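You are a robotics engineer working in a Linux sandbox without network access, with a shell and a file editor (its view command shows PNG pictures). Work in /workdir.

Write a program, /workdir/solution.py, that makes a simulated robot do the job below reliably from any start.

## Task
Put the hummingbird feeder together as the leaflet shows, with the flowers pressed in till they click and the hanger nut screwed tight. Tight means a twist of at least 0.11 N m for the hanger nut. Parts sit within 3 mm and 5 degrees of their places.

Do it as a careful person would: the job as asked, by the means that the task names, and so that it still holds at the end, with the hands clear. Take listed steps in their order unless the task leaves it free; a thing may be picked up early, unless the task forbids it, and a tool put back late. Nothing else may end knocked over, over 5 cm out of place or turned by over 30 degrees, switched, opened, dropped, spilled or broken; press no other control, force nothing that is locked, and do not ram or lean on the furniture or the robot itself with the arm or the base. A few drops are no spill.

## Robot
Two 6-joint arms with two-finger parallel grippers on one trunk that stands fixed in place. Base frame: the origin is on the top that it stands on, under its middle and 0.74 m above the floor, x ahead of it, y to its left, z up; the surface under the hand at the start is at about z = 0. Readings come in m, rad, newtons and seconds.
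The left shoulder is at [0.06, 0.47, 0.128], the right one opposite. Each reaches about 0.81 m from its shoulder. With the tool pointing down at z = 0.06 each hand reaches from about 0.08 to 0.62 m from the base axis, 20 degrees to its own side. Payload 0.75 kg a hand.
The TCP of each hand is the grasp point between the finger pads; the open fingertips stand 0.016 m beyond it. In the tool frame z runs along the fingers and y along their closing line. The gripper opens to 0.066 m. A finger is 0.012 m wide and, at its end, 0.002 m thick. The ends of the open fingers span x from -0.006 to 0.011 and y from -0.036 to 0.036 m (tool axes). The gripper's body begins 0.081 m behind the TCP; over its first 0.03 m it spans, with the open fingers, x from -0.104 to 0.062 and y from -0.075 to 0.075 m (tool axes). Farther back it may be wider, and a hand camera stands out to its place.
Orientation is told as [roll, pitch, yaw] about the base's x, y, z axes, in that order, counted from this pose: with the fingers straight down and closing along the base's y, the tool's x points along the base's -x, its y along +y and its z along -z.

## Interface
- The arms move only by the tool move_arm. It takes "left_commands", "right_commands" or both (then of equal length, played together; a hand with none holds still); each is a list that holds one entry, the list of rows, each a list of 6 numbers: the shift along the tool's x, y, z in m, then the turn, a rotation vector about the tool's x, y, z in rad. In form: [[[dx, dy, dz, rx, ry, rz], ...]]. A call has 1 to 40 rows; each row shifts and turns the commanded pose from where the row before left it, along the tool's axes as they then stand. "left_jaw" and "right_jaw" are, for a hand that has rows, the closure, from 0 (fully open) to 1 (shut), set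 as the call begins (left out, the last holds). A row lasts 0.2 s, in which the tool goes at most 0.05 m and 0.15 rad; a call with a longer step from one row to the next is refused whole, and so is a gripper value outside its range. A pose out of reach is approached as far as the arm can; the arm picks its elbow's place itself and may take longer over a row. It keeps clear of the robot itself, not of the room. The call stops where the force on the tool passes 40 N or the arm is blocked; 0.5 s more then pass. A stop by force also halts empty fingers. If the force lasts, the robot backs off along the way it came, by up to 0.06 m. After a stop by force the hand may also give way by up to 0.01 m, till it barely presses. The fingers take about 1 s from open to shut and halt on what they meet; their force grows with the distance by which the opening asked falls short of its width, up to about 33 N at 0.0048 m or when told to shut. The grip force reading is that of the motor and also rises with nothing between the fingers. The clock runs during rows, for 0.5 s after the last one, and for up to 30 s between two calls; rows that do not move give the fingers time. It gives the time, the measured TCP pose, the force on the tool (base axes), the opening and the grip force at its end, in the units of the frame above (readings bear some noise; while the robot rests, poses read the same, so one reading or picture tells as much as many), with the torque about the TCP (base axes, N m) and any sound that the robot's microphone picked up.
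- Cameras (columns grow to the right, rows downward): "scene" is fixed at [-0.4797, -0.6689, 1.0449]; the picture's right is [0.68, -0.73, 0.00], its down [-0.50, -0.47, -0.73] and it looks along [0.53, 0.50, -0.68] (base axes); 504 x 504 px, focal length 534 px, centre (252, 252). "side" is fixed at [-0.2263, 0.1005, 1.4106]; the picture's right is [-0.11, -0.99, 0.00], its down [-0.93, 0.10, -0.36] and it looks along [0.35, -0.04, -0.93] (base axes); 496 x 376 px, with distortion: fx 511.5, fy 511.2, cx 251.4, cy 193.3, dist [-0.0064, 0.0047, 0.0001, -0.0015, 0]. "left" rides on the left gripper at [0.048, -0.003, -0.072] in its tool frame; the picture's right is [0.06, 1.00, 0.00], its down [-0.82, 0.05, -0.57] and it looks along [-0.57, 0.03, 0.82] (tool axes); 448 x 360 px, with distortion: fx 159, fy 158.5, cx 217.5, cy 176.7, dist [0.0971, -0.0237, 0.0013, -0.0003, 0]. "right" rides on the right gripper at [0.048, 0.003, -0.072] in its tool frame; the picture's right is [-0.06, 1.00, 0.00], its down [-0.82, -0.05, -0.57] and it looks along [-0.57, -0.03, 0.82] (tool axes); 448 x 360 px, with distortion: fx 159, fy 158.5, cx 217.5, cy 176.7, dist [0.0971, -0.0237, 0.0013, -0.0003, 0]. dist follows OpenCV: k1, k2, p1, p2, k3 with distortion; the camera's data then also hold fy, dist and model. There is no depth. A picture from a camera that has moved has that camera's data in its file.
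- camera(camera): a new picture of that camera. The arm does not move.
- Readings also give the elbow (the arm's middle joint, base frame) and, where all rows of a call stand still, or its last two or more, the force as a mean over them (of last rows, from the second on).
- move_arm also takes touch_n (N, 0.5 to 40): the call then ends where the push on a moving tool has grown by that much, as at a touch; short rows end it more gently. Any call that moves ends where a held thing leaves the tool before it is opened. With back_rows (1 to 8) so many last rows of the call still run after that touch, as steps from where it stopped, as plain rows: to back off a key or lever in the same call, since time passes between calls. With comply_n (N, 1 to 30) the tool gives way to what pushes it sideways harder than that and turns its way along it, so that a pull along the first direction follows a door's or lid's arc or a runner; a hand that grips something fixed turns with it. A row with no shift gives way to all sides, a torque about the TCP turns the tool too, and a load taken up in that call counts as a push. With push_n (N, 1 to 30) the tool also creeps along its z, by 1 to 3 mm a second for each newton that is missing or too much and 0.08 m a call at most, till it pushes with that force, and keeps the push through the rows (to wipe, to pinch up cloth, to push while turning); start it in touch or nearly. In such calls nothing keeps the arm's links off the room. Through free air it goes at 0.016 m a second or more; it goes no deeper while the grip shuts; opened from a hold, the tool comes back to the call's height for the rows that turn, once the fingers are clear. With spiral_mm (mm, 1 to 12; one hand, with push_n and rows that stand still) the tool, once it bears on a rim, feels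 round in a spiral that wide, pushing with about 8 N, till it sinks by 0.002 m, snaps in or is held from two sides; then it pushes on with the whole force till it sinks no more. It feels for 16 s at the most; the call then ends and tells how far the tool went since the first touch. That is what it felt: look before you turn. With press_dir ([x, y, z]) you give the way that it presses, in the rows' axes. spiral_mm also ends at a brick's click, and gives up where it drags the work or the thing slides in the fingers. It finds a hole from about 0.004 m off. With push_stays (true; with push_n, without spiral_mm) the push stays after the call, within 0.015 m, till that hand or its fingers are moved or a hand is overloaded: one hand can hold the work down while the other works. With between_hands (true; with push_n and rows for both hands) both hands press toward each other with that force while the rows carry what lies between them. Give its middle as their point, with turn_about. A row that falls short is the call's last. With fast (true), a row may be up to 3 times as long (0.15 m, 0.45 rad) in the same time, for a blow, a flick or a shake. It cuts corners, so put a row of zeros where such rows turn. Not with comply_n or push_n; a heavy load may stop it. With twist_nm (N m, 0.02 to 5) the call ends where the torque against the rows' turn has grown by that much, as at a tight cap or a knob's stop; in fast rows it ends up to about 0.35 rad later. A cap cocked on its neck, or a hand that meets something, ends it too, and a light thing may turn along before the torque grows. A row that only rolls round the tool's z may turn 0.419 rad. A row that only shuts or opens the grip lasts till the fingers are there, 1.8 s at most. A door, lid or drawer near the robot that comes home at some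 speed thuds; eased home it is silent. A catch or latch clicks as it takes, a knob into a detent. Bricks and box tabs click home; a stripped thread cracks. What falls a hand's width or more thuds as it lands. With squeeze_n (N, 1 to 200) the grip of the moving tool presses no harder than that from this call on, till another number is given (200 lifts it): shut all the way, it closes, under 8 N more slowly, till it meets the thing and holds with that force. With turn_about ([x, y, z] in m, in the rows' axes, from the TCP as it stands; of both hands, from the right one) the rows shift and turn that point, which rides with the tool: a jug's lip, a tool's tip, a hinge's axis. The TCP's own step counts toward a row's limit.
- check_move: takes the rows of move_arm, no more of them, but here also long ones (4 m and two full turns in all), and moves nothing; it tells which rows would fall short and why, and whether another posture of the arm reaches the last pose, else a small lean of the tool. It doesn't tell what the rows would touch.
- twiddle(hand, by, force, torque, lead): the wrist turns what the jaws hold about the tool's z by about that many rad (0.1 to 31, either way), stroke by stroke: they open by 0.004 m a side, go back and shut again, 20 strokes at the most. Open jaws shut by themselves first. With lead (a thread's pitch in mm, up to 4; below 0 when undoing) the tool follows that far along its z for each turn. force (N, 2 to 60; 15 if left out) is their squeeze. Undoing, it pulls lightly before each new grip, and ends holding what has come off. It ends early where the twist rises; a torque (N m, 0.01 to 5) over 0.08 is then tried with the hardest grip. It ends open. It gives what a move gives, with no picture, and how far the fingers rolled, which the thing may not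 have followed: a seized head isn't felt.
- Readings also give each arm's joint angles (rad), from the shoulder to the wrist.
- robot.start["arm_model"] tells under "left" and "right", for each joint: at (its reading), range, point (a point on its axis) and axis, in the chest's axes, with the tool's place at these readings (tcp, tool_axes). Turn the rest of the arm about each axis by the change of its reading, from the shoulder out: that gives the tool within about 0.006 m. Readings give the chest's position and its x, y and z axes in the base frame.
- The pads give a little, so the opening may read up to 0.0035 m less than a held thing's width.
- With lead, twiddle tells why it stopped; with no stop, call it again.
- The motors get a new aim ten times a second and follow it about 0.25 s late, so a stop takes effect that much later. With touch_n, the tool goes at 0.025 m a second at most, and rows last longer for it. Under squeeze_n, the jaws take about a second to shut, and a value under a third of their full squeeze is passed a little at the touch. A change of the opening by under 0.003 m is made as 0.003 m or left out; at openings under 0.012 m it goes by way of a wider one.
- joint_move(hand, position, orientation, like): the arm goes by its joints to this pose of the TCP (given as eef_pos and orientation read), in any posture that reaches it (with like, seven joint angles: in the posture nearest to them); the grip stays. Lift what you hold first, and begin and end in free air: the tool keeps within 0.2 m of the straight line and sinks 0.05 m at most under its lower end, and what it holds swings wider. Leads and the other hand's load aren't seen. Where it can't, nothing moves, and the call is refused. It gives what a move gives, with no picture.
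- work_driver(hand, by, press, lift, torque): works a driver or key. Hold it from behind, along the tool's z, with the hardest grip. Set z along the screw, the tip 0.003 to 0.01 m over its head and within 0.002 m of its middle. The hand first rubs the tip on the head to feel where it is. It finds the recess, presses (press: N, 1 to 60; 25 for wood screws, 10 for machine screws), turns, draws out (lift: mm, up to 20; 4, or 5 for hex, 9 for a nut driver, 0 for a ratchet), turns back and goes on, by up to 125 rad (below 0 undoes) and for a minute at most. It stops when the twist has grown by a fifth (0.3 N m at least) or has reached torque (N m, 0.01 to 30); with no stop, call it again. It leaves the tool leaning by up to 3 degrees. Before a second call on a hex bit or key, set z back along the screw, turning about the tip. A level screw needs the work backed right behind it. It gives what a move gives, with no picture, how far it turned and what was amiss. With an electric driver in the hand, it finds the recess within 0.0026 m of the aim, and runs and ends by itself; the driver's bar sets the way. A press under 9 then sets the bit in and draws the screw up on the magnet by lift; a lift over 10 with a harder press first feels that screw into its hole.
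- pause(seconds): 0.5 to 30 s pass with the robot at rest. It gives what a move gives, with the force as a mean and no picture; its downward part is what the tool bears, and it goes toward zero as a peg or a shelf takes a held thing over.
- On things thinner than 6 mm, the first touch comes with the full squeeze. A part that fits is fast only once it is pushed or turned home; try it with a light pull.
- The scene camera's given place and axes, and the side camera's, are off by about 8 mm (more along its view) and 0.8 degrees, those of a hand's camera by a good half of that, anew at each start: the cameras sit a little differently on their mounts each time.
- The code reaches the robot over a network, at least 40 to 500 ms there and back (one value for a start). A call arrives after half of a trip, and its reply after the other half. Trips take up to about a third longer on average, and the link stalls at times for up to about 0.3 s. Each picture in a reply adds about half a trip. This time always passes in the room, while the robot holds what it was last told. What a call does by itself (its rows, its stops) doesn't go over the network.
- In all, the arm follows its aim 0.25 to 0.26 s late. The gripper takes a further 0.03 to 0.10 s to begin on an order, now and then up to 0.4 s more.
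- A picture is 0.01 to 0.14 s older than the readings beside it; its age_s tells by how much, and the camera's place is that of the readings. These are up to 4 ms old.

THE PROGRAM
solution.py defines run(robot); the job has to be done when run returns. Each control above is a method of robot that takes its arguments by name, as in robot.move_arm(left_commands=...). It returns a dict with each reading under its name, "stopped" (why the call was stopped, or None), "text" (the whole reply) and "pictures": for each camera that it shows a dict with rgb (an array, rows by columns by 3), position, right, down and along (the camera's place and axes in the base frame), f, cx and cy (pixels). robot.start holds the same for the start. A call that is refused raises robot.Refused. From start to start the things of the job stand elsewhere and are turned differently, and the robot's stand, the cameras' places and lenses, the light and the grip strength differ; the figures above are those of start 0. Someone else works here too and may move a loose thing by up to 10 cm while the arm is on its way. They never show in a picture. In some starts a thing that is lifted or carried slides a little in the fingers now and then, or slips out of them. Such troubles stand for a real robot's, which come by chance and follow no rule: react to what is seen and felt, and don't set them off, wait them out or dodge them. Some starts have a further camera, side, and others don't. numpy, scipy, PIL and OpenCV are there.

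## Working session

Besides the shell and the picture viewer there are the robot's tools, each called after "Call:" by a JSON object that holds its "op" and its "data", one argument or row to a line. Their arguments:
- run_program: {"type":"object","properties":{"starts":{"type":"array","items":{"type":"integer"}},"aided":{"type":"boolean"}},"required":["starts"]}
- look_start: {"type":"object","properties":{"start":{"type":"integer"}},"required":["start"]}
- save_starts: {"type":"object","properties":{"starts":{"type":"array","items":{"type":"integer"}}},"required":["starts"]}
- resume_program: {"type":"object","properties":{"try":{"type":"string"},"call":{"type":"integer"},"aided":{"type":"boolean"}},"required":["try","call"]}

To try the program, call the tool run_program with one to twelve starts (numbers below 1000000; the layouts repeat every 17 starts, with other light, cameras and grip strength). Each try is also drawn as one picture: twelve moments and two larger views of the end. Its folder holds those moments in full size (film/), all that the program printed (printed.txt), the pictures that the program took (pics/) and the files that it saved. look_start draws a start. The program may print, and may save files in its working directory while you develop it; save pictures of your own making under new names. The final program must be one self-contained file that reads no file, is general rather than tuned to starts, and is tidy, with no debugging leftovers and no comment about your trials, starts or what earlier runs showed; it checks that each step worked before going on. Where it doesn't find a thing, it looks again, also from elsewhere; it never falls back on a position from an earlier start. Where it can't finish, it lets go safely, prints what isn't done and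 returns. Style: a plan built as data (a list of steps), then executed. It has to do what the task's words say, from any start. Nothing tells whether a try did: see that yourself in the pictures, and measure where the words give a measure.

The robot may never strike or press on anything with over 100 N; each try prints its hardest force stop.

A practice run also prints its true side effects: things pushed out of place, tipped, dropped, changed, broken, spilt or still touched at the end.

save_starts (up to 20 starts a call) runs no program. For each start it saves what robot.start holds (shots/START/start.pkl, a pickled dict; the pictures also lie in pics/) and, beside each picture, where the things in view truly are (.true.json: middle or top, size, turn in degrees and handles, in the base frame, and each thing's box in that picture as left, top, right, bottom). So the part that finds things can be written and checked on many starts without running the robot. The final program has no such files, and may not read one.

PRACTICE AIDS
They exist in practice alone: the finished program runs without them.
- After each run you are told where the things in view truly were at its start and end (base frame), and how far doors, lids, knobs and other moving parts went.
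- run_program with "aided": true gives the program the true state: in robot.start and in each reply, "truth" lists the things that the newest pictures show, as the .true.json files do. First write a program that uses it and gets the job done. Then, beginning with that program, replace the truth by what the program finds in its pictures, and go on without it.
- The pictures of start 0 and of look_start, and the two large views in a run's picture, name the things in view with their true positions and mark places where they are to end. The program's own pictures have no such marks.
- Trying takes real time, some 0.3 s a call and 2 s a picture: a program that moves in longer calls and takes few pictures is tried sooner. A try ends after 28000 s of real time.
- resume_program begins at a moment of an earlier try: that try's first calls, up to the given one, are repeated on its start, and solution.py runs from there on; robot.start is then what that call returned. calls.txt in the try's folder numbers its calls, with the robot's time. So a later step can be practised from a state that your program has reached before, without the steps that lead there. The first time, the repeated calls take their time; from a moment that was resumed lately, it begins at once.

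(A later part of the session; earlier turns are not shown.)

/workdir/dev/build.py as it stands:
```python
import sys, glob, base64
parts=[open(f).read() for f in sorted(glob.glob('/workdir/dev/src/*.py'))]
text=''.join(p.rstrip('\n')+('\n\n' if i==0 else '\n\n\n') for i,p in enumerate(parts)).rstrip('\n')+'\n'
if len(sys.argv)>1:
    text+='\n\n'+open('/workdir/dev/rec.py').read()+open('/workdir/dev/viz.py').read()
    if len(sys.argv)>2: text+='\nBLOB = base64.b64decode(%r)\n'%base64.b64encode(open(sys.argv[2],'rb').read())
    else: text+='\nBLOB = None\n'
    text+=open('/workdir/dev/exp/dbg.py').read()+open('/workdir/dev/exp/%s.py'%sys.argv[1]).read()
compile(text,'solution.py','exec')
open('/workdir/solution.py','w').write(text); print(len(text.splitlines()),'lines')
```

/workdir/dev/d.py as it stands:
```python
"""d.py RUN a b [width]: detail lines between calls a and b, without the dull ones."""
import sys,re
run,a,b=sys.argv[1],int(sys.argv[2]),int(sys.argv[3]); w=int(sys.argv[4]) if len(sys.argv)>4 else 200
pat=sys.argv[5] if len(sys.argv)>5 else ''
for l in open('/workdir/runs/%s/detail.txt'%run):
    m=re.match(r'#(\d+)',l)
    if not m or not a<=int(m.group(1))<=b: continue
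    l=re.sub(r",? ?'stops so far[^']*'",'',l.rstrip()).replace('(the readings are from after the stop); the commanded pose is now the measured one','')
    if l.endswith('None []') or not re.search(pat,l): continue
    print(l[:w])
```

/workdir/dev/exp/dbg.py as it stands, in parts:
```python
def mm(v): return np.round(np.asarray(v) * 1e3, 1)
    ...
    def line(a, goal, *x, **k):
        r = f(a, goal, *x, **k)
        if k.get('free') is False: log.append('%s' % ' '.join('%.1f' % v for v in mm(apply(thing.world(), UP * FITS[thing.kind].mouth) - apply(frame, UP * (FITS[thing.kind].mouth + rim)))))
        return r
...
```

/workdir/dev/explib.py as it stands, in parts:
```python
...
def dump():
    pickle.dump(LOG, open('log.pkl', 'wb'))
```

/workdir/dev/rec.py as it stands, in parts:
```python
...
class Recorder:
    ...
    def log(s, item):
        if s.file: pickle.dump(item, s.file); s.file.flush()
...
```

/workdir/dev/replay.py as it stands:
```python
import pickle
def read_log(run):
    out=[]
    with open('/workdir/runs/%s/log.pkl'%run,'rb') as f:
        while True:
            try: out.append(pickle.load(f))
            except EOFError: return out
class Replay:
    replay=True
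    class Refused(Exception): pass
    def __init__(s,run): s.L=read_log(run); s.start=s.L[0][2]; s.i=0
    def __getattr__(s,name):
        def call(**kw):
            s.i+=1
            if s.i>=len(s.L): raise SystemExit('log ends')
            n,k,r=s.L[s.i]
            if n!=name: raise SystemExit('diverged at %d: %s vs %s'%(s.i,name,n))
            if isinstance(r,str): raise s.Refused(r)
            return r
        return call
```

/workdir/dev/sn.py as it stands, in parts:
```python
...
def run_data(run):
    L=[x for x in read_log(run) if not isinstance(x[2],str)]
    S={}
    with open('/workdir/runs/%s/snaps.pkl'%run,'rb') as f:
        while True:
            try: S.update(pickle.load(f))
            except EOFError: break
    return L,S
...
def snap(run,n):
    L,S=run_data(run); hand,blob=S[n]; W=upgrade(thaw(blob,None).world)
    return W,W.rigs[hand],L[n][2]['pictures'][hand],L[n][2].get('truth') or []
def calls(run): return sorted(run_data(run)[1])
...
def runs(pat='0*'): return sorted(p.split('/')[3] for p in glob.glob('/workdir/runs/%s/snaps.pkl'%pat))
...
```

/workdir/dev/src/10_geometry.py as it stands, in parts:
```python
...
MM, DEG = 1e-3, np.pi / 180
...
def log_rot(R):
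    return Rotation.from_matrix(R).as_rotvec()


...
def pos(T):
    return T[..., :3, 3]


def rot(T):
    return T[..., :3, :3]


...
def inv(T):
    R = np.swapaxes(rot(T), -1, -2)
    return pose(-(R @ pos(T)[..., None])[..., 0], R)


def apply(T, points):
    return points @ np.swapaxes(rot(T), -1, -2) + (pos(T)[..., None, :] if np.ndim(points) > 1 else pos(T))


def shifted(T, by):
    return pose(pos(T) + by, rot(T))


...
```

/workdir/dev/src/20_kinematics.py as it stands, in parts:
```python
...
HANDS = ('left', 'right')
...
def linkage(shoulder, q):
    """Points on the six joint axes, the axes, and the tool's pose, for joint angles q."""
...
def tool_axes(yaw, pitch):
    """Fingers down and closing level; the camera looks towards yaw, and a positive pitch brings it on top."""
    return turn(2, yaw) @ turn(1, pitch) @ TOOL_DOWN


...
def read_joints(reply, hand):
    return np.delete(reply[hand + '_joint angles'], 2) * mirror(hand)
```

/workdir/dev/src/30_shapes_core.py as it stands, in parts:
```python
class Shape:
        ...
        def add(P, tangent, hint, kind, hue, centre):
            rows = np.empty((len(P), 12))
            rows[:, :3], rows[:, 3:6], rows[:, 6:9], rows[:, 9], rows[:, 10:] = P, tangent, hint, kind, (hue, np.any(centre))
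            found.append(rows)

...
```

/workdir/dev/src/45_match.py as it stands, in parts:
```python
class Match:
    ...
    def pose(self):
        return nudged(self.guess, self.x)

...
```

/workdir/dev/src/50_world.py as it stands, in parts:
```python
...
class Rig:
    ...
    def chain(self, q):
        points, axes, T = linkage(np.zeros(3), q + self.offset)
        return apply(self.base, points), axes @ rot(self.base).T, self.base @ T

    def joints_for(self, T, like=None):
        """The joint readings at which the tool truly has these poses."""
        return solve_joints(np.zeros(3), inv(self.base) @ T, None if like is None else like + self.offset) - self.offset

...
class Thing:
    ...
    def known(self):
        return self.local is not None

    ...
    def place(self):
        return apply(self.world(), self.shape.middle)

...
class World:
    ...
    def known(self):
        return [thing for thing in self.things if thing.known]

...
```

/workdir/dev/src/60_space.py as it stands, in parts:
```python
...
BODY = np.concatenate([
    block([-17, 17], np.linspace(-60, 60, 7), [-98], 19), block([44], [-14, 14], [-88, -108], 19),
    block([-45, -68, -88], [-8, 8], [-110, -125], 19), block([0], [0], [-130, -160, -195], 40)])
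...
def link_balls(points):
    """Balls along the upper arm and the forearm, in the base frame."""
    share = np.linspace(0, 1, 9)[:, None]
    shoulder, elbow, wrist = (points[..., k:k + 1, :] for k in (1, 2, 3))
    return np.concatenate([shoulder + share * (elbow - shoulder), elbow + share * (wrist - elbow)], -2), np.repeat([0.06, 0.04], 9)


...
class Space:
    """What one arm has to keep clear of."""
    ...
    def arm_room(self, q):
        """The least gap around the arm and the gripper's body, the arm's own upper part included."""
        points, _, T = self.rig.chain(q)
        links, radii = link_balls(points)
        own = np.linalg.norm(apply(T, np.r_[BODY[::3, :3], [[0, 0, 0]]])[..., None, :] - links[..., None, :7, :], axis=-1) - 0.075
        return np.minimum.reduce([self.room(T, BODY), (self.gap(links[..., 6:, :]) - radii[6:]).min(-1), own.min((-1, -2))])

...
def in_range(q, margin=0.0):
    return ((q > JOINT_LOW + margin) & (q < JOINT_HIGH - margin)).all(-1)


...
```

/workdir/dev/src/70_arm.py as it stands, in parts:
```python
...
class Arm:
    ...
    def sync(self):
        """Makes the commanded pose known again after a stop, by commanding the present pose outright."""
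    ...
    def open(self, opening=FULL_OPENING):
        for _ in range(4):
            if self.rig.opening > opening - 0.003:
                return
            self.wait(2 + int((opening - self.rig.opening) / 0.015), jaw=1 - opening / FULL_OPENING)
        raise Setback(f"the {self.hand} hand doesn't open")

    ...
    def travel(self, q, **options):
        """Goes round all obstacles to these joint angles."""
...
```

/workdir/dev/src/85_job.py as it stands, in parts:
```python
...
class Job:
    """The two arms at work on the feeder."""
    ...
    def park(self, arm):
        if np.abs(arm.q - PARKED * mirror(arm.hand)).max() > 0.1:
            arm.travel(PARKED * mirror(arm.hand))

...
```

Call:
{"op": "run_program", "data": {
  "starts": [0,1],
  "aided": true
}}

```text
start 0: the program ran to its end; ended at 182 s after 148 calls; force stops 0; side effects: none; picture: runs/028_start0/film.png
truly, at the start (base frame, m): feeder basin middle [0.361, 0.019, 0.097], turned -89.0 degrees; feeder cover middle [0.384, 0.259, 0.014], turned -126.0 degrees; nectar tube middle [0.229, 0.282, 0.043], turned -33.0 degrees; tube stopper middle [0.214, 0.419, 0.009], turned 100.0 degrees; rain shade middle [0.513, -0.276, 0.021], turned 132.0 degrees; ant moat middle [0.167, -0.239, 0.011], turned 109.0 degrees; feeding flower middle [0.18, -0.147, 0.013], turned 135.0 degrees; feeding flower middle [0.17, -0.326, 0.013], turned -78.0 degrees; feeding flower middle [0.365, -0.368, 0.013], turned -115.0 degrees; feeding flower middle [0.504, -0.061, 0.013], turned -59.0 degrees; feeding flower middle [0.322, -0.294, 0.013], turned -163.0 degrees; hanger nut middle [0.278, -0.418, 0.014], turned -64.0 degrees; flower rack middle [0.26, -0.185, 0.011],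 turned -90.0 degrees; leaflet middle [0.628, 0.24, 0.133], turned -93.0 degrees
truly, at the end (base frame, m): feeder basin middle [0.361, 0.019, 0.097], turned -89.0 degrees; feeder cover middle [0.384, 0.259, 0.014], turned -126.0 degrees; nectar tube middle [0.229, 0.282, 0.043], turned -33.0 degrees; tube stopper middle [0.214, 0.419, 0.009], turned 100.0 degrees; rain shade middle [0.513, -0.276, 0.021], turned 132.0 degrees; ant moat middle [0.167, -0.239, 0.011], turned 109.0 degrees; feeding flower middle [0.18, -0.147, 0.013], turned 135.0 degrees; feeding flower middle [0.17, -0.326, 0.013], turned -78.0 degrees; feeding flower middle [0.365, -0.368, 0.013], turned -115.0 degrees; feeding flower middle [0.504, -0.061, 0.013], turned -59.0 degrees; feeding flower middle [0.322, -0.294, 0.013], turned -163.0 degrees; hanger nut middle [0.278, -0.418, 0.014], turned -64.0 degrees; flower rack middle [0.26, -0.185, 0.011], turned -90.0 degrees
old [0.8 0.9 1.7 2. ]
abs [0.6 0.9 1.1 1.7]
rel [0.9 1.3 1.6 1.8]

start 1: the program ran to its end; ended at 182 s after 149 calls; force stops 0; side effects: none; picture: runs/028_start1/film.png
truly, at the start (base frame, m): feeder basin middle [0.355, -0.141, 0.097], turned -90.0 degrees; feeder cover middle [0.373, 0.092, 0.014], turned -126.0 degrees; nectar tube middle [0.183, 0.058, 0.043], turned -111.0 degrees; tube stopper middle [0.205, 0.238, 0.009], turned -110.0 degrees; rain shade middle [0.524, -0.349, 0.021], turned -91.0 degrees; ant moat middle [0.361, -0.496, 0.011], turned 85.0 degrees; feeding flower middle [0.172, -0.094, 0.013], turned 96.0 degrees; feeding flower middle [0.42, -0.521, 0.013], turned 0.0 degrees; feeding flower middle [0.465, -0.476, 0.013], turned 167.0 degrees; feeding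 flower middle [0.478, -0.231, 0.013], turned 109.0 degrees; feeding flower middle [0.345, -0.298, 0.013], turned -17.0 degrees; hanger nut middle [0.076, -0.239, 0.014], turned -168.0 degrees; flower rack middle [0.248, -0.341, 0.011], turned -89.0 degrees; leaflet middle [0.657, 0.032, 0.133], turned -91.0 degrees
truly, at the end (base frame, m): feeder basin middle [0.355, -0.141, 0.097], turned -90.0 degrees; feeder cover middle [0.373, 0.092, 0.014], turned -126.0 degrees; nectar tube middle [0.183, 0.058, 0.043], turned -111.0 degrees; tube stopper middle [0.205, 0.238, 0.009], turned -110.0 degrees; rain shade middle [0.524, -0.349, 0.021], turned -91.0 degrees; ant moat middle [0.361, -0.496, 0.011], turned 85.0 degrees; feeding flower middle [0.172, -0.094, 0.013], turned 96.0 degrees; feeding flower middle [0.42, -0.521, 0.013], turned 0.0 degrees; feeding flower middle [0.465, -0.476, 0.013], turned 167.0 degrees; feeding flower middle [0.478, -0.231, 0.013], turned 109.0 degrees; feeding flower middle [0.345, -0.298, 0.013], turned -17.0 degrees; hanger nut middle [0.076, -0.239, 0.014], turned -168.0 degrees; flower rack middle [0.248, -0.341, 0.011], turned -89.0 degrees; leaflet middle [0.657, 0.032, 0.133], turned -91.0 degrees
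old [1.3 1.5 1.6 1.7]
abs [0.5 0.8 1.4 2.3]
rel [0.9 1.1 1.3 1.9]
```

```bash
cd /workdir/dev; grep -hE "^#[0-9]+ (old|abs) " ../runs/028_start*/detail.txt | cut -d' ' -f2- | sort
```

```text
abs -0.1 0.2 6.9 | -0.3 0.4 5.4 | -0.4 0.0 3.1 | 0.1 0.2 1.4 | -0.1 -0.2 -2.2 | 0.3 0.1 -3.2
abs -0.3 -0.3 3.7 | -0.0 0.0 0.6 | -0.2 -0.4 -1.6 | -0.3 -0.1 -4.4 | 0.8 -0.3 -6.1 | -0.4 0.4 -6.9
abs -0.5 0.8 5.4 | -0.2 1.5 3.5 | -0.2 0.5 1.0 | -0.1 0.4 -1.0 | -0.2 -0.1 -4.4 | 0.3 0.3 -6.5
abs -0.7 -0.8 6.2 | -0.7 0.7 4.4 | 0.7 -1.3 2.7 | -0.1 -0.7 -0.0 | 0.0 -0.2 -3.2 | 0.4 0.2 -4.6
abs -0.8 -1.4 6.3 | -0.2 -0.0 3.4 | 0.3 -0.2 1.9 | 0.9 -1.4 -0.5 | -0.0 0.1 -2.5 | -0.2 0.8 -3.6
abs -0.9 -0.8 6.9 | -0.5 -0.2 4.5 | -0.6 0.3 2.6 | -0.5 1.0 -0.1 | 1.1 -0.2 -1.0 | 0.9 0.3 -3.5
abs -1.0 1.8 5.4 | 0.7 -0.5 4.0 | 0.5 -0.7 2.0 | 0.5 -0.4 0.5 | 0.2 0.7 -3.0 | -0.4 0.4 -6.0
abs -1.2 -0.2 5.3 | 0.7 -1.5 4.4 | -0.1 -0.6 2.9 | -0.6 0.4 0.9 | -0.5 0.0 -1.3 | 0.8 -0.2 -6.1
abs -1.4 0.3 6.0 | -0.9 0.9 4.6 | 0.2 0.2 3.7 | 0.4 -0.2 1.0 | 0.2 -0.7 -0.9 | -0.3 -0.2 -3.1
abs 0.3 0.1 4.6 | -1.0 0.5 1.7 | -0.6 -0.1 -0.4 | -0.4 0.7 -1.6 | 0.4 0.3 -3.9 | -0.7 0.7 -7.0
abs 0.4 -2.5 5.2 | -0.0 0.2 3.9 | -0.4 0.2 1.3 | -0.1 0.2 -0.7 | 0.2 -0.2 -2.4 | 0.8 0.2 -4.5
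abs 1.3 -0.3 5.7 | 0.6 0.5 4.1 | 0.2 0.6 2.2 | -0.8 -0.1 0.3 | -0.4 0.4 -1.6 | 0.0 0.6 -3.2
abs 2.0 -1.0 2.8 | 1.2 -0.8 -1.0 | 0.1 0.5 -4.1 | -1.7 1.6 -6.2 | -0.7 1.0 -8.4 | -0.3 0.0 -10.3
abs 2.1 -1.0 4.8 | 1.0 -0.3 3.7 | 1.1 0.1 2.9 | 0.3 -0.1 0.0 | 0.1 -0.4 -3.0 | 0.3 -0.3 -5.8
old -0.0 -2.1 1.3 | -0.1 0.7 -3.0
old -0.2 -0.5 1.6 | -1.2 1.0 -2.2
old -0.2 -0.5 2.5 | 0.8 0.6 -2.2
old -0.3 -0.2 3.0 | -0.4 0.3 -4.0
old -0.5 0.0 3.1 | -0.0 -0.1 -1.3
old -1.7 -0.6 2.0 | -0.4 -0.7 -2.8
old 0.0 -0.2 2.3 | -0.2 0.8 -2.7
old 0.1 -0.2 2.5 | 0.5 0.7 -3.2
old 0.1 0.0 2.9 | 1.5 0.6 -0.3
old 0.3 -1.3 0.7 | 1.1 0.7 -1.9
old 0.3 0.0 3.1 | -0.8 1.2 -2.7
old 0.4 -0.3 3.6 | -0.4 0.1 -3.4
old 0.4 -0.4 2.6 | -0.1 -0.4 -3.2
old 0.4 0.4 2.2 | -1.7 1.1 -2.2
```

```bash
cd /workdir/dev; for k in "cover rim 7.3" "stopper rim 7.5" "tube rim" "flower rim" "moat rim 16"; do echo "$k: " $(grep -h "ENTER $k" ../runs/02[67]*/detail.txt | awk '{print $NF}' | sort -n | tr '\n' ' '); done; grep -h "LEFT" ../runs/02[67]*/detail.txt | grep -v flower | awk '{print $3,$4,$5,$6,$7,$8,$9}' | sort | awk '{printf "%s | ", $0} END {print ""}' | sed 's/@basin//g; s/  */ /g' | cut -c1-3500
```

```text
cover rim 7.3:  -8.6 -8.5 -8.4 -8.4 -8.4 -8.3 -8.3 -8.2 -8.0 -7.8 -7.6 -7.4 -7.4 -7.0 -5.9 -4.7
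stopper rim 7.5:  -7.9 -7.8 -7.4 -7.0 -7.0 -6.9 -6.8 -6.7 -6.7 -6.0 -5.7 -5.0
tube rim:  -14.4 -13.3 -13.2 -13.2 -13.1 -13.0 -12.4 -12.1 -12.0 -11.8 -11.7 -10.2 -4.4
flower rim:  -12.8 -12.6 -12.5 -12.0 -11.9 -11.9 -11.7 -11.7 -11.6 -11.5 -11.4 -11.3 -11.1 -11.0 -10.9 -10.9 -10.8 -10.8 -10.8 -10.7 -10.7 -10.7 -10.7 -10.6 -10.5 -10.5 -10.5 -10.4 -10.4 -10.3 -10.3 -10.3 -10.2 -10.2 -10.2 -10.2 -10.1 -10.0 -10.0 -10.0 -9.9 -9.9 -9.9 -9.9 -9.9 -9.9 -9.9 -9.9 -9.9 -9.9 -9.9 -9.8 -9.8 -9.8 -9.7 -9.6 -9.6 -9.6 -9.6 -9.5 -9.5 -9.5 -9.5 -9.5 -9.5 -9.4 -9.4 -9.3 -9.2 -9.2 -9.1 -9.1 -9.0 -8.8 -7.7
moat rim 16:  -16.1 -15.8 -14.6 -14.3 -13.9 -13.5 -13.4 -12.9 -12.7 -12.0 -11.9 -8.5
cover p[ 0.3 -1.1 18.9] tilt 0.2 | cover p[ 0.3 0.5 19.2] tilt 0.1 | cover p[ 0.6 -0.7 18.9] tilt 0.4 | cover p[ 0.8 0.4 18.7] tilt 0.3 | cover p[ 1. -1.9 19.3] tilt 0.3 | cover p[ 1. 0.1 18.8] tilt 0.2 | cover p[ 1.1 -0.7 19.6] tilt 0.3 | cover p[ 1.2 -0.6 18.7] tilt 0.2 | cover p[-0.2 -0.7 18.9] tilt 0.3 az | cover p[-0.2 -1.2 19.4] tilt 0.0 az | cover p[-0.3 -0.6 19.2] tilt 0.2 az | cover p[-0.3 0.2 19.1] tilt 0.3 az | cover p[-0.4 -0. 19.2] tilt 0.2 az | cover p[-0.4 0.5 18.7] tilt 0.3 az | cover p[-0.4 0.6 19.4] tilt 0.2 az | cover p[-0.9 0.3 19. ] tilt 0.1 | moat p[ -0.1 0.3 160.4] tilt 0.5 | moat p[ -0.4 -0. 160.2] tilt 0.6 | moat p[ -0.5 0. 161.1] tilt 0.9 | moat p[ -0.5 0.1 160.4] tilt 0.4 | moat p[ -0.5 0.8 160.6] tilt 1.1 | moat p[ -0.6 -0.3 161. ] tilt | moat p[ -0.9 -0.3 160.4] tilt 0.8 | moat p[ -1.2 -0.1 160.1] tilt 1.0 | moat p[ 0.1 -1. 160.4] tilt 0.2 | moat p[ 0.7 -0.3 159.9] tilt 1.1 | moat p[ 1. 0.7 160.8] tilt 0.4 | moat p[ 1.3 0.1 159.9] tilt 1.0 | shade p[ -0. -0.5 119.1] tilt 0.1 | shade p[ -0.3 0.1 119.1] tilt 0.1 | shade p[ -0.4 -0.3 119.4] tilt 0.2 | shade p[ -0.4 -0.6 119.3] tilt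 0.1 | shade p[ -0.9 0.1 119.5] tilt 0.2 | shade p[ 0.1 0.2 119.6] tilt 0.1 | shade p[ 0.2 -0.3 119.3] tilt 0.2 | shade p[ 0.3 0.2 119.6] tilt 0.1 | shade p[ 0.3 1.8 119.2] tilt 0.1 | shade p[ 0.4 -0. 120. ] tilt | shade p[ 0.5 0.1 119.8] tilt 0.1 | shade p[ 0.7 0.1 119.2] tilt 0.2 | stopper p[ -0. -0. 109.7] tilt 0.0 | stopper p[ -0.1 0. 109.8] tilt 0.1 | stopper p[ -0.3 -0.5 110.2] tilt 0.1 | stopper p[ -0.4 -0.5 110.2] tilt 0.1 | stopper p[ -0.6 0.3 110.2] tilt 0.3 | stopper p[ 0. 0. 111.] tilt 0.0 | stopper p[ 0. 1.8 109.5] tilt 0.3 | stopper p[ 0.1 0.7 110.4] tilt 0.5 | stopper p[ 0.2 -0.4 108.9] tilt 0.2 | stopper p[ 0.2 0.7 110.1] tilt 0.4 | stopper p[ 0.6 -0.4 110.2] tilt 0.2 | stopper p[ 1.2 -0.8 109.4] tilt 0.4 | tube p[ 0. 0.6 30.9] tilt 0.1 | tube p[ 0.1 0.6 31.3] tilt 0.4 | tube p[ 0.2 -0.8 31.5] tilt 0.1 | tube p[ 0.4 -0.2 31.1] tilt 0.3 | tube p[ 0.5 -0.3 31.6] tilt 0.2 | tube p[ 0.8 -0.9 32.1] tilt 0.2 | tube p[ 0.9 -0. 31.9] tilt 0.3 | tube p[ 0.9 0.5 32.2] tilt 0.3 | tube p[-0.1 0.5 31.4] tilt 0.3 az | tube p[-0.1 0.6 32. ] tilt 0.3 | tube p[-0.3 0.1 32.4] tilt 0.2 az | tube p[-0.4 -0.5 32.4] tilt 0.3 az | 
```

```bash
cd /workdir/dev; python3 d.py 027_start1 690 760 220; python3 d.py 027_start1 425 480 260
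```

```text
#690   t=1019.1 move_arm None ['hardest press of base, trunk or arm so far: 32 N']
#691   t=1019.9 move_arm None ['hardest press of base, trunk or arm so far: 32 N']
#692   t=1021.7 move_arm None ['hardest press of base, trunk or arm so far: 32 N']
#693   t=1023.5 move_arm None ['hardest press of base, trunk or arm so far: 32 N']
#694   t=1024.4 move_arm None ['hardest press of base, trunk or arm so far: 32 N']
#695   t=1025.2 move_arm None ['hardest press of base, trunk or arm so far: 32 N']
#696   t=1027.0 move_arm None ['hardest press of base, trunk or arm so far: 32 N']
#697   t=1027.8 move_arm None ['hardest press of base, trunk or arm so far: 32 N']
#698   t=1028.6 move_arm None ['hardest press of base, trunk or arm so far: 32 N']
#699   t=1029.4 move_arm None ['hardest press of base, trunk or arm so far: 32 N']
#700   t=1030.2 move_arm None ['hardest press of base, trunk or arm so far: 32 N']
#701   t=1031.9 move_arm None ['hardest press of base, trunk or arm so far: 32 N']
#702   t=1032.7 move_arm None ['hardest press of base, trunk or arm so far: 32 N']
#703   t=1033.5 move_arm None ['hardest press of base, trunk or arm so far: 32 N']
#704   t=1034.3 move_arm None ['hardest press of base, trunk or arm so far: 32 N']
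#705   t=1035.0 move_arm None ['hardest press of base, trunk or arm so far: 32 N']
#706   t=1036.8 move_arm None ['hardest press of base, trunk or arm so far: 32 N']
#707   t=1037.6 move_arm None ['hardest press of base, trunk or arm so far: 32 N']
#708   t=1038.6 move_arm None ['hardest press of base, trunk or arm so far: 32 N']
#709   t=1039.4 move_arm None ['hardest press of base, trunk or arm so far: 32 N']
#710   t=1040.1 move_arm None ['hardest press of base, trunk or arm so far: 32 N']
#711   t=1041.9 move_arm None ['hardest press of base, trunk or arm so far: 32 N']
#712   t=1042.7 move_arm None ['hardest press of base, trunk or arm so far: 32 N']
#713   t=1043.5 move_arm None ['hardest press of base, trunk or arm so far: 32 N']
#714   t=1044.2 move_arm None ['hardest press of base, trunk or arm so far: 32 N']
#715   t=1045.0 move_arm None ['hardest press of base, trunk or arm so far: 32 N']
#716   t=1047.0 move_arm None ['hardest press of base, trunk or arm so far: 32 N']
#717   t=1047.8 move_arm None ['hardest press of base, trunk or arm so far: 32 N']
#718   t=1048.8 move_arm None ['hardest press of base, trunk or arm so far: 32 N']
#719   t=1049.5 move_arm None ['hardest press of base, trunk or arm so far: 32 N']
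#720   t=1050.3 move_arm None ['hardest press of base, trunk or arm so far: 32 N']
#721   t=1052.1 move_arm None ['hardest press of base, trunk or arm so far: 32 N']
#722   t=1052.9 move_arm None ['hardest press of base, trunk or arm so far: 32 N']
#723   t=1053.6 move_arm None ['hardest press of base, trunk or arm so far: 32 N']
#724   t=1054.4 move_arm None ['hardest press of base, trunk or arm so far: 32 N']
#725   t=1055.2 move_arm None ['hardest press of base, trunk or arm so far: 32 N']
#726   t=1057.0 move_arm None ['hardest press of base, trunk or arm so far: 32 N']
#727   t=1057.8 move_arm None ['hardest press of base, trunk or arm so far: 32 N']
#728   t=1058.5 move_arm None ['hardest press of base, trunk or arm so far: 32 N']
#729   t=1059.3 move_arm None ['hardest press of base, trunk or arm so far: 32 N']
#730   t=1060.1 move_arm None ['hardest press of base, trunk or arm so far: 32 N']
#731   t=1061.9 move_arm None ['hardest press of base, trunk or arm so far: 32 N']
#732   t=1062.6 move_arm None ['hardest press of base, trunk or arm so far: 32 N']
#733   t=1063.6 move_arm None ['hardest press of base, trunk or arm so far: 32 N']
#734   t=1064.4 move_arm None ['hardest press of base, trunk or arm so far: 32 N']
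#735   t=1066.2 move_arm None ['hardest press of base, trunk or arm so far: 32 N']
#736   t=1067.0 move_arm None ['hardest press of base, trunk or arm so far: 32 N']
#737   t=1067.7 move_arm None ['hardest press of base, trunk or arm so far: 32 N']
#738   t=1068.5 move_arm None ['hardest press of base, trunk or arm so far: 32 N']
#739   t=1069.4 move_arm None ['hardest press of base, trunk or arm so far: 32 N']
#740   t=1071.4 move_arm None ['hardest press of base, trunk or arm so far: 32 N']
#741   t=1072.2 move_arm None ['hardest press of base, trunk or arm so far: 32 N']
#742   t=1072.9 move_arm None ['hardest press of base, trunk or arm so far: 32 N']
#743   t=1074.7 move_arm None ['hardest press of base, trunk or arm so far: 32 N']
#744   t=1075.5 move_arm None ['hardest press of base, trunk or arm so far: 32 N']
#745   t=1076.3 move_arm None ['hardest press of base, trunk or arm so far: 32 N']
#746   t=1077.0 move_arm None ['hardest press of base, trunk or arm so far: 32 N']
#747   t=1077.8 move_arm None ['hardest press of base, trunk or arm so far: 32 N']
#748   t=1079.6 move_arm None ['hardest press of base, trunk or arm so far: 32 N']
#749   t=1081.0 move_arm None ['hardest press of base, trunk or arm so far: 32 N']
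#750   t=1081.8 move_arm None ['hardest press of base, trunk or arm so far: 32 N']
#751   t=1082.5 move_arm None ['hardest press of base, trunk or arm so far: 32 N']
#752   t=1083.5 move_arm None ['hardest press of base, trunk or arm so far: 32 N']
#753   t=1085.5 move_arm None ['hardest press of base, trunk or arm so far: 32 N']
#753 ENTER nut rim 7.0: 17 pecks 1.6 0.1 -3.0 | 0.5 1.3 3.9 | -1.7 -0.8 -3.0 | -1.7 -0.7 -3.2 | -0.4 0.7 -2.6 | -1.5 -0.7 -3.1 | 0.1 -1.7 -2.7 | -0.5 0.6 -2.4 | 1.0 -0.9 3.6 | 1.7 1.8 3.6 | -1.2 1.6 3.5 | 1.9 -1.6 3.6 | 
#753 SETBACK the nut doesn't go in ['screw', 'descend', 'enter', 'enter']
#754   t=1087.5 move_arm None ['hardest press of base, trunk or arm so far: 32 N']
#755   t=1088.3 move_arm None ['hardest press of base, trunk or arm so far: 32 N']
#756 look right w26.7 sh0.91 mo0.84 nu0.85 MISS co,st,fl,fl,fl,fl nut@right p[ 0.3  0.  18.5] tilt 2.0 az -116 spin -12.5 sup 0.85/0.56 TRUE [352, -136, 263] foot 0.244 tilt 1
#757   t=1091.8 move_arm None ['hardest press of base, trunk or arm so far: 32 N']
#758   t=1093.8 move_arm None ['hardest press of base, trunk or arm so far: 32 N']
#759   t=1094.5 move_arm None ['hardest press of base, trunk or arm so far: 32 N']
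#760 look right w26.7 ba0.72 nu0.73 MISS co,st,fl,fl,fl,fl nut@right p[ 0.2  0.  18.5] tilt 0.7 az -72 spin -12.4 sup 0.73/0.58 TRUE [260, -7, 63] foot 0.043 tilt 2
#458 ENTER tube rim 15.0: 16 pecks 2.4 -0.4 -0.1 | 2.3 0.0 -1.3 | 4.0 -0.5 -2.0 | 4.5 1.1 -1.4 | 2.6 -0.5 -1.5 | 6.5 -2.2 -4.5 | 5.3 -0.2 -2.7 | 6.2 -3.3 -3.4 | 7.2 -1.6 -3.6 | 1.6 0.6 -3.1 | 4.5 -1.7 -4.5 | 4.0 -0.0 -4.3 | 2.0 -1.0 -4.4 | 3.7 2.2 -3.9 | 2.4 2
#458 SETBACK the tube doesn't go in ['<lambda>', 'stack', 'descend', 'enter', 'enter']
#461 look right w48.5 sh0.84 MISS tu tube@right p[39.9  0.5 61. ] tilt 0.8 az -114 spin 31.3 sup None TRUE [352, -138, 253] foot 0.203 tilt 23
#465 look right w48.5 st0.58 tu0.62 MISS  tube@right p[55. -1. 44.] tilt 21.2 az 146 spin 19.6 sup 0.62/0.78 TRUE [245, -13, 87] foot 0.037 tilt 23
#466   t=697.7 move_arm None ['the right forearm leant on something, up to 16 N']
#467   t=698.5 move_arm None ['the right forearm leant on something, up to 17 N']
#468   t=699.2 move_arm None ['the right forearm leant on something, up to 20 N']
#469   t=700.0 move_arm None ['the right forearm leant on something, up to 21 N']
#470   t=702.8 move_arm None ['the right forearm leant on something, up to 31 N', 'hardest press of base, trunk or arm so far: 31 N']
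#471   t=704.0 move_arm None ['the right forearm leant on something, up to 32 N', 'hardest press of base, trunk or arm so far: 32 N']
#472   t=705.8 move_arm None ['the right forearm leant on something, up to 32 N', 'hardest press of base, trunk or arm so far: 32 N']
#473   t=706.6 move_arm None ['hardest press of base, trunk or arm so far: 32 N']
#474 look right w61.5 st0.60 MISS tu
#474 PUT tube@table p[242.2   9.3   0. ] tilt 0.0 az 0 spin 0.0 sup None TRUE [248, 1, 43] foot 0.0 tilt 0
#475   t=708.2 move_arm None ['hardest press of base, trunk or arm so far: 32 N']
#476   t=710.0 move_arm None ['hardest press of base, trunk or arm so far: 32 N']
#477   t=711.8 move_arm None ['hardest press of base, trunk or arm so far: 32 N']
#478   t=714.3 move_arm None ['hardest press of base, trunk or arm so far: 32 N']
#479   t=715.1 move_arm None ['hardest press of base, trunk or arm so far: 32 N']
#480 look right w66.0 ba0.97 tu0.72 MISS
```

```bash
cd /workdir/dev; sed -i "s/l=re.sub(r\",? ?'stops so far\[^'\]\*'\",'',l.rstrip())/l=re.sub(r\",? ?'(stops so far|hardest press)[^']*'\",'',l.rstrip())/" d.py; grep -n "re.sub" d.py; grep -hE "leant|press of|struck|bump" ../runs/02[67]*/detail.txt -H | grep -v "None \['hardest press" | cut -c9-200 | head -30; cat > t30.py <<'EOF'
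from sn import *
L,S=run_data('027_start1')
W,rig,data,tr=snap('027_start1',465)
for n in range(465,475):
    r=L[n][2]
    if 'right_eef_pos' not in r: continue
    q=read_joints(r,'right'); p,a,T=rig.chain(q)
    print(n,q.round(2),'elbow',mm(p[2]),'wrist',mm(p[3]),'tcp',mm(pos(T)),'room',Space(W,rig).arm_room(q).round(3), r['right_force'])
print([(t.kind,mm(t.place())) for t in W.known()])
EOF
python3 t30.py
```

```text
8:    l=re.sub(r",? ?'(stops so far|hardest press)[^']*'",'',l.rstrip()).replace('(the readings are from after the stop); the commanded pose is now the measured one','')
027_start1/detail.txt:#466   t=697.7 move_arm None ['the right forearm leant on something, up to 16 N']
027_start1/detail.txt:#467   t=698.5 move_arm None ['the right forearm leant on something, up to 17 N']
027_start1/detail.txt:#468   t=699.2 move_arm None ['the right forearm leant on something, up to 20 N']
027_start1/detail.txt:#469   t=700.0 move_arm None ['the right forearm leant on something, up to 21 N']
027_start1/detail.txt:#470   t=702.8 move_arm None ['the right forearm leant on something, up to 31 N', 'hardest press of base, trunk or arm so far: 31 N']
027_start1/detail.txt:#471   t=704.0 move_arm None ['the right forearm leant on something, up to 32 N', 'hardest press of base, trunk or arm so far: 32 N']
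027_start1/detail.txt:#472   t=705.8 move_arm None ['the right forearm leant on something, up to 32 N', 'hardest press of base, trunk or arm so far: 32 N']
027_start1/detail.txt:#979   t=1340.6 move_arm stopped in row 8 (right hand): the force on the tool passed its limit at 42 N (the readings are from after the stop); the commanded pose is now t
027_start1/detail.txt:#984   t=1346.8 move_arm stopped in row 8 (right hand): the force on the tool passed its limit at 56 N (the readings are from after the stop); the commanded pose is now t
027_start1/detail.txt:#989   t=1352.3 move_arm stopped in row 5 (right hand): the force on the tool passed its limit at 47 N (the readings are from after the stop); the commanded pose is now t
027_start1/detail.txt:#997   t=1362.4 move_arm stopped in row 10 (right hand): the force on the tool passed its limit at 50 N (the readings are from after the stop); the commanded pose is now 
027_start1/detail.txt:#1002   t=1368.7 move_arm stopped in row 9 (right hand): the force on the tool passed its limit at 49 N (the readings are from after the stop); the commanded pose is now 
027_start1/detail.txt:#1007   t=1374.8 move_arm stopped in row 8 (right hand): the force on the tool passed its limit at 58 N (the readings are from after the stop); the commanded pose is now 
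466 [ 0.86  0.62  1.43  0.96  1.42 -2.08] elbow [ 208.2 -299.3  339.5] wrist [378.8 -94.  202.7] tcp [243.3   0.   90.2] room -0.013 [-2.1, -0.3, 5.9]
467 [ 0.86  0.62  1.43  0.97  1.42 -2.08] elbow [ 208.2 -299.3  339.5] wrist [378.8 -94.  202.7] tcp [243.2   0.3  90.5] room -0.013 [-2.4, -0.4, 6.0]
468 [ 0.86  0.62  1.43  0.97  1.42 -2.08] elbow [ 208.5 -299.   339. ] wrist [379.2 -93.6 202.5] tcp [243.5   1.2  90.7] room -0.013 [-4.2, -2.0, 6.5]
469 [ 0.86  0.62  1.43  0.98  1.42 -2.09] elbow [ 208.5 -299.   339. ] wrist [379.2 -93.6 202.5] tcp [243.3   2.1  91.8] room -0.013 [-2.6, 0.8, 8.5]
470 [ 0.86  0.62  1.42  0.98  1.4  -2.12] elbow [ 209.1 -298.2  337.9] wrist [379.8 -92.9 201.1] tcp [246.5   5.   89.1] room -0.014 [0.9, 4.3, 12.1]
471 [ 0.86  0.62  1.42  0.98  1.4  -2.12] elbow [ 209.1 -298.2  337.9] wrist [379.8 -92.9 201.1] tcp [246.5   5.   89.1] room -0.014 [-0.4, 2.8, 12.6]
472 [ 0.77  0.62  1.37  0.93  1.5  -2.09] elbow [ 223.7 -312.9  339. ] wrist [ 417.8 -118.7  218.2] tcp [285.4 -20.5 105.4] room 0.0 [-0.2, 0.8, -3.1]
473 [ 0.77  0.62  1.37  0.93  1.5  -2.09] elbow [ 223.7 -313.5  339.5] wrist [ 418.5 -119.3  219.7] tcp [286.7 -20.5 106.9] room 0.001 [0.6, 1.1, -1.9]
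[('basin', array([ 362. , -130.6,   44.7])), ('cover', array([ 361.9, -130.4,   32.1])), ('shade', array([ 536.8, -335.3,   20.2])), ('stopper', array([201.6, 243.6,   8.6])), ('moat', array([ 377.5, -487. ,   11. ])), ('tube', array([241.6,  -2.8,  85.8])), ('nut', array([  95.2, -226.3,   12.8])), ('flower', array([372.8, -83.5,  33.7])), ('flower', array([ 381.1, -174.3,   33.2])), ('flower', array([ 410. , -125.6,   34.1])), ('flower', array([ 320.7, -105.7,   33. ])), ('flower', array([ 325.9, -161.8,   34. ]))]
```

```bash
cd /workdir/dev; grep -E "SETBACK|left the|slipp|thud|no longer" ../runs/02[67]*/detail.txt | sed 's/.detail.txt//; s/, .stops so far[^]]*//' | cut -c9-230 | grep -v "027_start1:#\(8\|9\|10\)" | head -70
```

```text
026_start2:#107 SETBACK no grasp takes the flower to its place ['plant', 'bring', 'grip', 'g', 'approach', 'best_stopover']
026_start2:#107 SETBACK no grasp takes the flower to its place ['plant', 'bring', 'grip', 'g', 'approach', 'best_stopover']
026_start2:#107 SETBACK no grasp takes the flower to its place ['plant', 'bring', 'grip', 'g', 'approach', 'best_stopover']
026_start2:#107 SETBACK no grasp takes the flower to its place ['plant', 'bring', 'grip', 'g', 'approach', 'best_stopover']
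026_start2:#107 SETBACK no grasp takes the flower to its place ['plant', 'bring', 'grip', 'g', 'approach', 'best_stopover']
026_start2:#107 SETBACK no grasp takes the flower to its place ['plant', 'bring', 'grip', 'g', 'approach', 'best_stopover']
026_start4:#646   t=1062.5 move_arm stopped in row 1 (left hand): the held thing left the tool; the commanded pose is now the measured one ['stopped in row 1 (left hand): the held thing left the tool; the commanded pose is
027_start1:#458 SETBACK the tube doesn't go in ['<lambda>', 'stack', 'descend', 'enter', 'enter']
027_start1:#753 SETBACK the nut doesn't go in ['screw', 'descend', 'enter', 'enter']
027_start10:#381   t=596.7 move_arm stopped in row 1 (right hand): the held thing left the tool; the commanded pose is now the measured one ['stopped in row 1 (right hand): the held thing left the tool; the commanded pose 
027_start10:#382 SETBACK the shade slipped out of the fingers ['<lambda>', 'stack', 'bring', 'lift', 'check_hold']
027_start11:#299 SETBACK the flower can't be put in its place as it is held ['plant', 'bring', 'carry', 'seated_tool']
027_start11:#323 SETBACK the flower can't be put in its place as it is held ['plant', 'bring', 'carry', 'seated_tool']
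027_start12:#390 SETBACK the tube can't be got at ['<lambda>', 'stack', 'bring', 'grip', 'g', 'approach']
027_start12:#446 SETBACK the tube can't be got at ['<lambda>', 'stack', 'bring', 'grip', 'g', 'approach']
027_start12:#502 SETBACK the tube can't be got at ['<lambda>', 'stack', 'bring', 'grip', 'g', 'approach']
027_start12:#557 SETBACK the tube can't be got at ['<lambda>', 'stack', 'bring', 'grip', 'g', 'approach']
027_start12:#608 SETBACK the tube can't be got at ['<lambda>', 'stack', 'bring', 'grip', 'g', 'approach']
027_start12:#662 SETBACK the tube can't be got at ['<lambda>', 'stack', 'bring', 'grip', 'g', 'approach']
027_start15:#143 SETBACK the flower can't be put in its place as it is held ['plant', 'bring', 'carry', 'seated_tool']
027_start5:#450 SETBACK the right hand met something ['screw', 'bring', 'grip', 'settle']
027_start5:#456 SETBACK the right hand met something ['screw', 'bring', 'grip', 'settle']
027_start5:#462 SETBACK the right hand met something ['screw', 'bring', 'grip', 'settle']
027_start5:#468 SETBACK the right hand met something ['screw', 'bring', 'grip', 'settle']
027_start5:#474 SETBACK the right hand met something ['screw', 'bring', 'grip', 'settle']
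027_start5:#480 SETBACK the right hand met something ['screw', 'bring', 'grip', 'settle']
027_start6:#307 SETBACK the tube can't be got at ['<lambda>', 'stack', 'bring', 'grip', 'g', 'approach']
027_start6:#363 SETBACK the tube can't be got at ['<lambda>', 'stack', 'bring', 'grip', 'g', 'approach']
027_start6:#419 SETBACK the tube can't be got at ['<lambda>', 'stack', 'bring', 'grip', 'g', 'approach']
027_start6:#475 SETBACK the tube can't be got at ['<lambda>', 'stack', 'bring', 'grip', 'g', 'approach']
027_start6:#531 SETBACK the tube can't be got at ['<lambda>', 'stack', 'bring', 'grip', 'g', 'approach']
027_start6:#587 SETBACK the tube can't be got at ['<lambda>', 'stack', 'bring', 'grip', 'g', 'approach']
027_start8:#67   t=146.1 move_arm stopped in row 5 (left hand): the held thing left the tool; the commanded pose is now the measured one ['stopped in row 5 (left hand): the held thing left the tool; the commanded pose is n
027_start8:#67 SETBACK the left arm was stopped on its way ['<lambda>', 'stack', 'bring', 'carry', 'sight', 'travel']
027_start8:#83   t=173.1 move_arm stopped in row 19 (left hand): the held thing left the tool; the commanded pose is now the measured one ['stopped in row 19 (left hand): the held thing left the tool; the commanded pose is
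027_start8:#83 SETBACK the left arm was stopped on its way ['<lambda>', 'stack', 'bring', 'carry', 'sight', 'travel']
027_start8:#211 SETBACK the right hand met something ['plant', 'bring', 'grip', 'settle']
027_start8:#295 SETBACK the flower wasn't gripped ['plant', 'bring', 'grip']
027_start8:#321 SETBACK the flower wasn't gripped ['plant', 'bring', 'grip']
027_start8:#369 SETBACK the flower can't be put in its place as it is held ['plant', 'bring', 'carry', 'seated_tool']
027_start9:#405   t=582.7 move_arm stopped in row 5 (left hand): the force on the tool passed its limit at 65 N (the readings are from after the stop); the commanded pose is now the measured one ['heard: thud, thud']
027_start9:#406   t=584.0 move_arm None ['heard: thud, thud']
027_start9:#409 SETBACK the flower wasn't gripped ['plant', 'bring', 'grip']
027_start9:#469 SETBACK the basin isn't to be seen ['plant', 'bring', 'find']
027_start9:#532 SETBACK the basin isn't to be seen ['plant', 'bring', 'find']
027_start9:#595 SETBACK the basin isn't to be seen ['plant', 'bring', 'find']
027_start9:#658 SETBACK the basin isn't to be seen ['plant', 'bring', 'find']
027_start9:#721 SETBACK the basin isn't to be seen ['plant', 'bring', 'find']
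```

```bash
cd /workdir/dev; cat > moves.py <<'EOF'
"""moves.py PREFIX: things that were seen away from where they last were, before being handled."""
import sys,glob,numpy as np
from replay import read_log
for p in sorted(glob.glob('/workdir/runs/%s*/log.pkl'%sys.argv[1])):
    run=p.split('/')[3]; L=[x for x in read_log(run) if not isinstance(x[2],str)]
    start=[(o['name'],np.array(o['centre'])) for o in L[0][2]['truth']]; seen={k:0 for k in range(len(start))}; out=[]; told=set()
    for n,x in enumerate(L):
        r=x[2]; tr=r.get('truth') or []
        for o in tr:
            c=np.array(o['centre']); ks=[k for k,(nm,_) in enumerate(start) if nm==o['name']]
            if not ks: continue
            k=min(ks,key=lambda k:np.linalg.norm(start[k][1]-c)); d=np.linalg.norm(start[k][1]-c)
            if d<0.004: seen[k]=n
            elif abs(c[2]-start[k][1][2])<0.002 and d<0.12 and (o['name'],tuple(np.round(c,2))) not in told and n-seen[k]<25:
                told.add((o['name'],tuple(np.round(c,2)))); out.append('%s %d-%d %.0fmm'%(o['name'].split()[-1],seen[k],n,d*1e3))
    print(run,'; '.join(out))
EOF
python3 moves.py 02[67]
```

```text
026_start0 basin 199-208 4mm; basin 249-259 7mm; basin 249-260 6mm; basin 377-386 7mm
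026_start2 
026_start3 basin 231-238 4mm
026_start4 basin 474-475 4mm; basin 602-614 4mm
027_start1 basin 428-429 4mm
027_start10 cover 56-57 79mm; basin 203-212 5mm; shade 379-381 7mm
027_start11 basin 200-205 5mm
027_start12 basin 239-247 4mm
027_start13 basin 3-4 52mm
027_start14 basin 433-438 23mm
027_start15 flower 154-154 118mm; flower 172-181 102mm; flower 172-182 99mm; basin 605-606 4mm
027_start5 basin 397-402 42mm; basin 397-403 41mm
027_start6 
027_start7 basin 453-461 70mm
027_start8 cover 63-67 23mm; cover 63-83 38mm; rack 290-291 17mm; rack 290-293 41mm; rack 290-303 30mm; basin 529-538 24mm
027_start9 cover 56-57 99mm; basin 333-337 5mm
```

```bash
cd /workdir/dev; python3 d.py 027_start5 440 452 420; cat > t31.py <<'EOF'
from sn import *
import sys
best=[]
for run in runs():
    L,S=run_data(run)
    W=snap(run,calls(run)[0])[0]
    for hand in HANDS:
        rig=W.rigs[hand]
        rows=[(n,read_joints(x[2],hand),x[2]['stopped']) for n,x in enumerate(L) if hand+'_joint angles' in x[2] and n>0]
        q=np.array([r[1] for r in rows])
        points,_,T=linkage(rig.shoulder,q); links,radii=link_balls(points)
        hb=apply(T,np.r_[BODY[:,:3],[[0,0,0]]]); hr=np.r_[BODY[:,3],0.03]
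        own=(np.linalg.norm(hb[:,:,None]-links[:,None,:7],axis=-1)-hr[None,:,None]).min((1,2))
        old=(np.linalg.norm(apply(T,np.r_[BODY[::3,:3],[[0,0,0]]])[...,None,:]-links[...,None,:7,:],axis=-1)-0.075).min((1,2))
        base=(np.maximum(np.hypot(*(hb-rig.shoulder).T[:2]).T-0.105,hb[...,2]-0.03)-hr).min(1)
        for k in np.argsort(own)[:1]: best.append((own[k].round(3),old[k].round(3),base[k].round(3),run,hand,rows[k][0],q[k].round(2),(rows[k][2] or '')[:60]))
for b in sorted(best,key=lambda b:b[0])[:10]: print(*b)
EOF
python3 t31.py
```

```text
#440 ENTER moat rim 16.8: 2 pecks 0.7 0.6 -5.4 | 0.0 0.5 -16.1
#444 look right w55.8 sh0.94 mo0.76 MISS
#444 LEFT moat@basin p[ -0.1   0.3 160.4] tilt 0.5 az 3 spin 30.1 sup 0.76/0.93 TRUE [334, 72, 171] foot 0.16 tilt 0
#444 STEP put the ant moat on True t 736.8 real 84 cpu 7
#448 look right w49.6 nu0.85 MISS
#448 APPROACH nut@table p[ 257.5 -412.6   14.1] tilt 89.2 az 131 spin 4.2 sup 0.85/1.00 TRUE [247, -400, 14] foot 0.0 tilt 90 right pitch 41 final False q [ 1.16 -0.17  2.59 -0.72  1.15 -0.67]
#449   t=754.5 move_arm None ["right hand out of reach, approached as far as the arm can: row 3 (row 3: the arm would meet the robot's body; short by 0.005 m and 0.0 rad)"]
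#450   t=755.4 move_arm None ["right hand out of reach, approached as far as the arm can: row 1 (row 1: the arm would meet the robot's body; short by 0.013 m and 0.017 rad)"]
#450 SETBACK the right hand met something ['screw', 'bring', 'grip', 'settle']
0.106 0.055 0.055 027_start5 right 457 [ 1.13 -0.14  2.63 -0.77  1.09 -0.64] 
0.116 0.071 0.011 027_start13 right 194 [ 1.09 -0.11  2.4   0.01  1.47  0.03] 
0.122 0.077 0.047 027_start5 left 284 [ 0.41 -0.17  2.38 -0.34  1.59 -0.35] 
0.123 0.067 0.037 027_start8 left 423 [-0.86 -0.17  2.46 -0.4   1.32  2.64] 
0.127 0.077 0.025 027_start6 right 170 [ 1.47 -0.14  2.52  0.01  1.1   0.12] 
0.129 0.073 0.032 026_start4 left 259 [ 0.34 -0.12  2.42 -0.36  1.39  2.64] 
0.129 0.086 0.013 026_start4 right 228 [ 0.25 -0.04  2.47 -0.11  1.22 -0.07] 
0.13 0.074 0.108 027_start11 right 267 [ 0.2  -0.61  2.43  0.61  1.38  1.36] 
0.133 0.093 0.059 026_start2 left 64 [-0.07 -0.06  2.42 -0.53  1.35 -0.65] 
0.135 0.086 0.036 027_start7 right 304 [ 0.09  0.04  2.42  0.3   1.24 -2.68] 
```

```bash
cd /workdir/dev; cat > exp/selfmap.py <<'EOF'
def run(robot):
    global ROBOT
    ROBOT = Recorder(robot)
    J = Job(ROBOT); rng = np.random.default_rng(int(abs(robot.start['left_eef_pos'][0]) * 1e4))
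    for arm in J.arms.values(): arm.line(shifted(arm.tool, np.array([-0.03, 0, max(0.28 - pos(arm.tool)[2], 0.01)])), 0.03)
    for arm in J.arms.values(): J.park(arm)
    arm = J.arms['right']; rig = arm.rig; out = []
    arm.travel(np.array([0.9, -0.1, 1.8, 0, 1.3, 0])); arm.sync()
    space = Space(J.world, rig); N = 60000
    T = pose(np.c_[rng.uniform(-0.02, 0.45, N), rng.uniform(-0.6, 0.2, N), rng.choice([0.015, 0.03, 0.06, 0.1, 0.2], N)], tool_axes(rng.uniform(-4, 4, N), rng.uniform(-56, 56, N) * DEG))
    q = rig.joints_for(T); ok = in_range(q, 0.03); T, q = T[ok], q[ok]
    ok = (space.arm_room(q) > 0.003) & ((q[:, 2] > 2.3) | (np.linalg.norm(pos(T)[:, :2], axis=1) < 0.17)) & (np.abs(q[:, 5]) < 2.2) & (np.abs(q[:, 3]) < 1.8); T, q = T[ok], q[ok]
    print(len(q))
    for k in range(500):
        path = np.linspace(arm.aim, q[k], 13); P = linkage(rig.shoulder, path)[2]; steps = inv(P[:-1]) @ P[1:]
        try: r = robot.check_move(right_commands=[np.c_[pos(steps), log_rot(rot(steps))].round(9).tolist()])['text']
        except robot.Refused as e: r = 'REFUSED %s' % e
        out.append((path, r))
    pickle.dump(out, open('map.pkl', 'wb'))
EOF
python3 build.py selfmap
```

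```text
2317 lines
```

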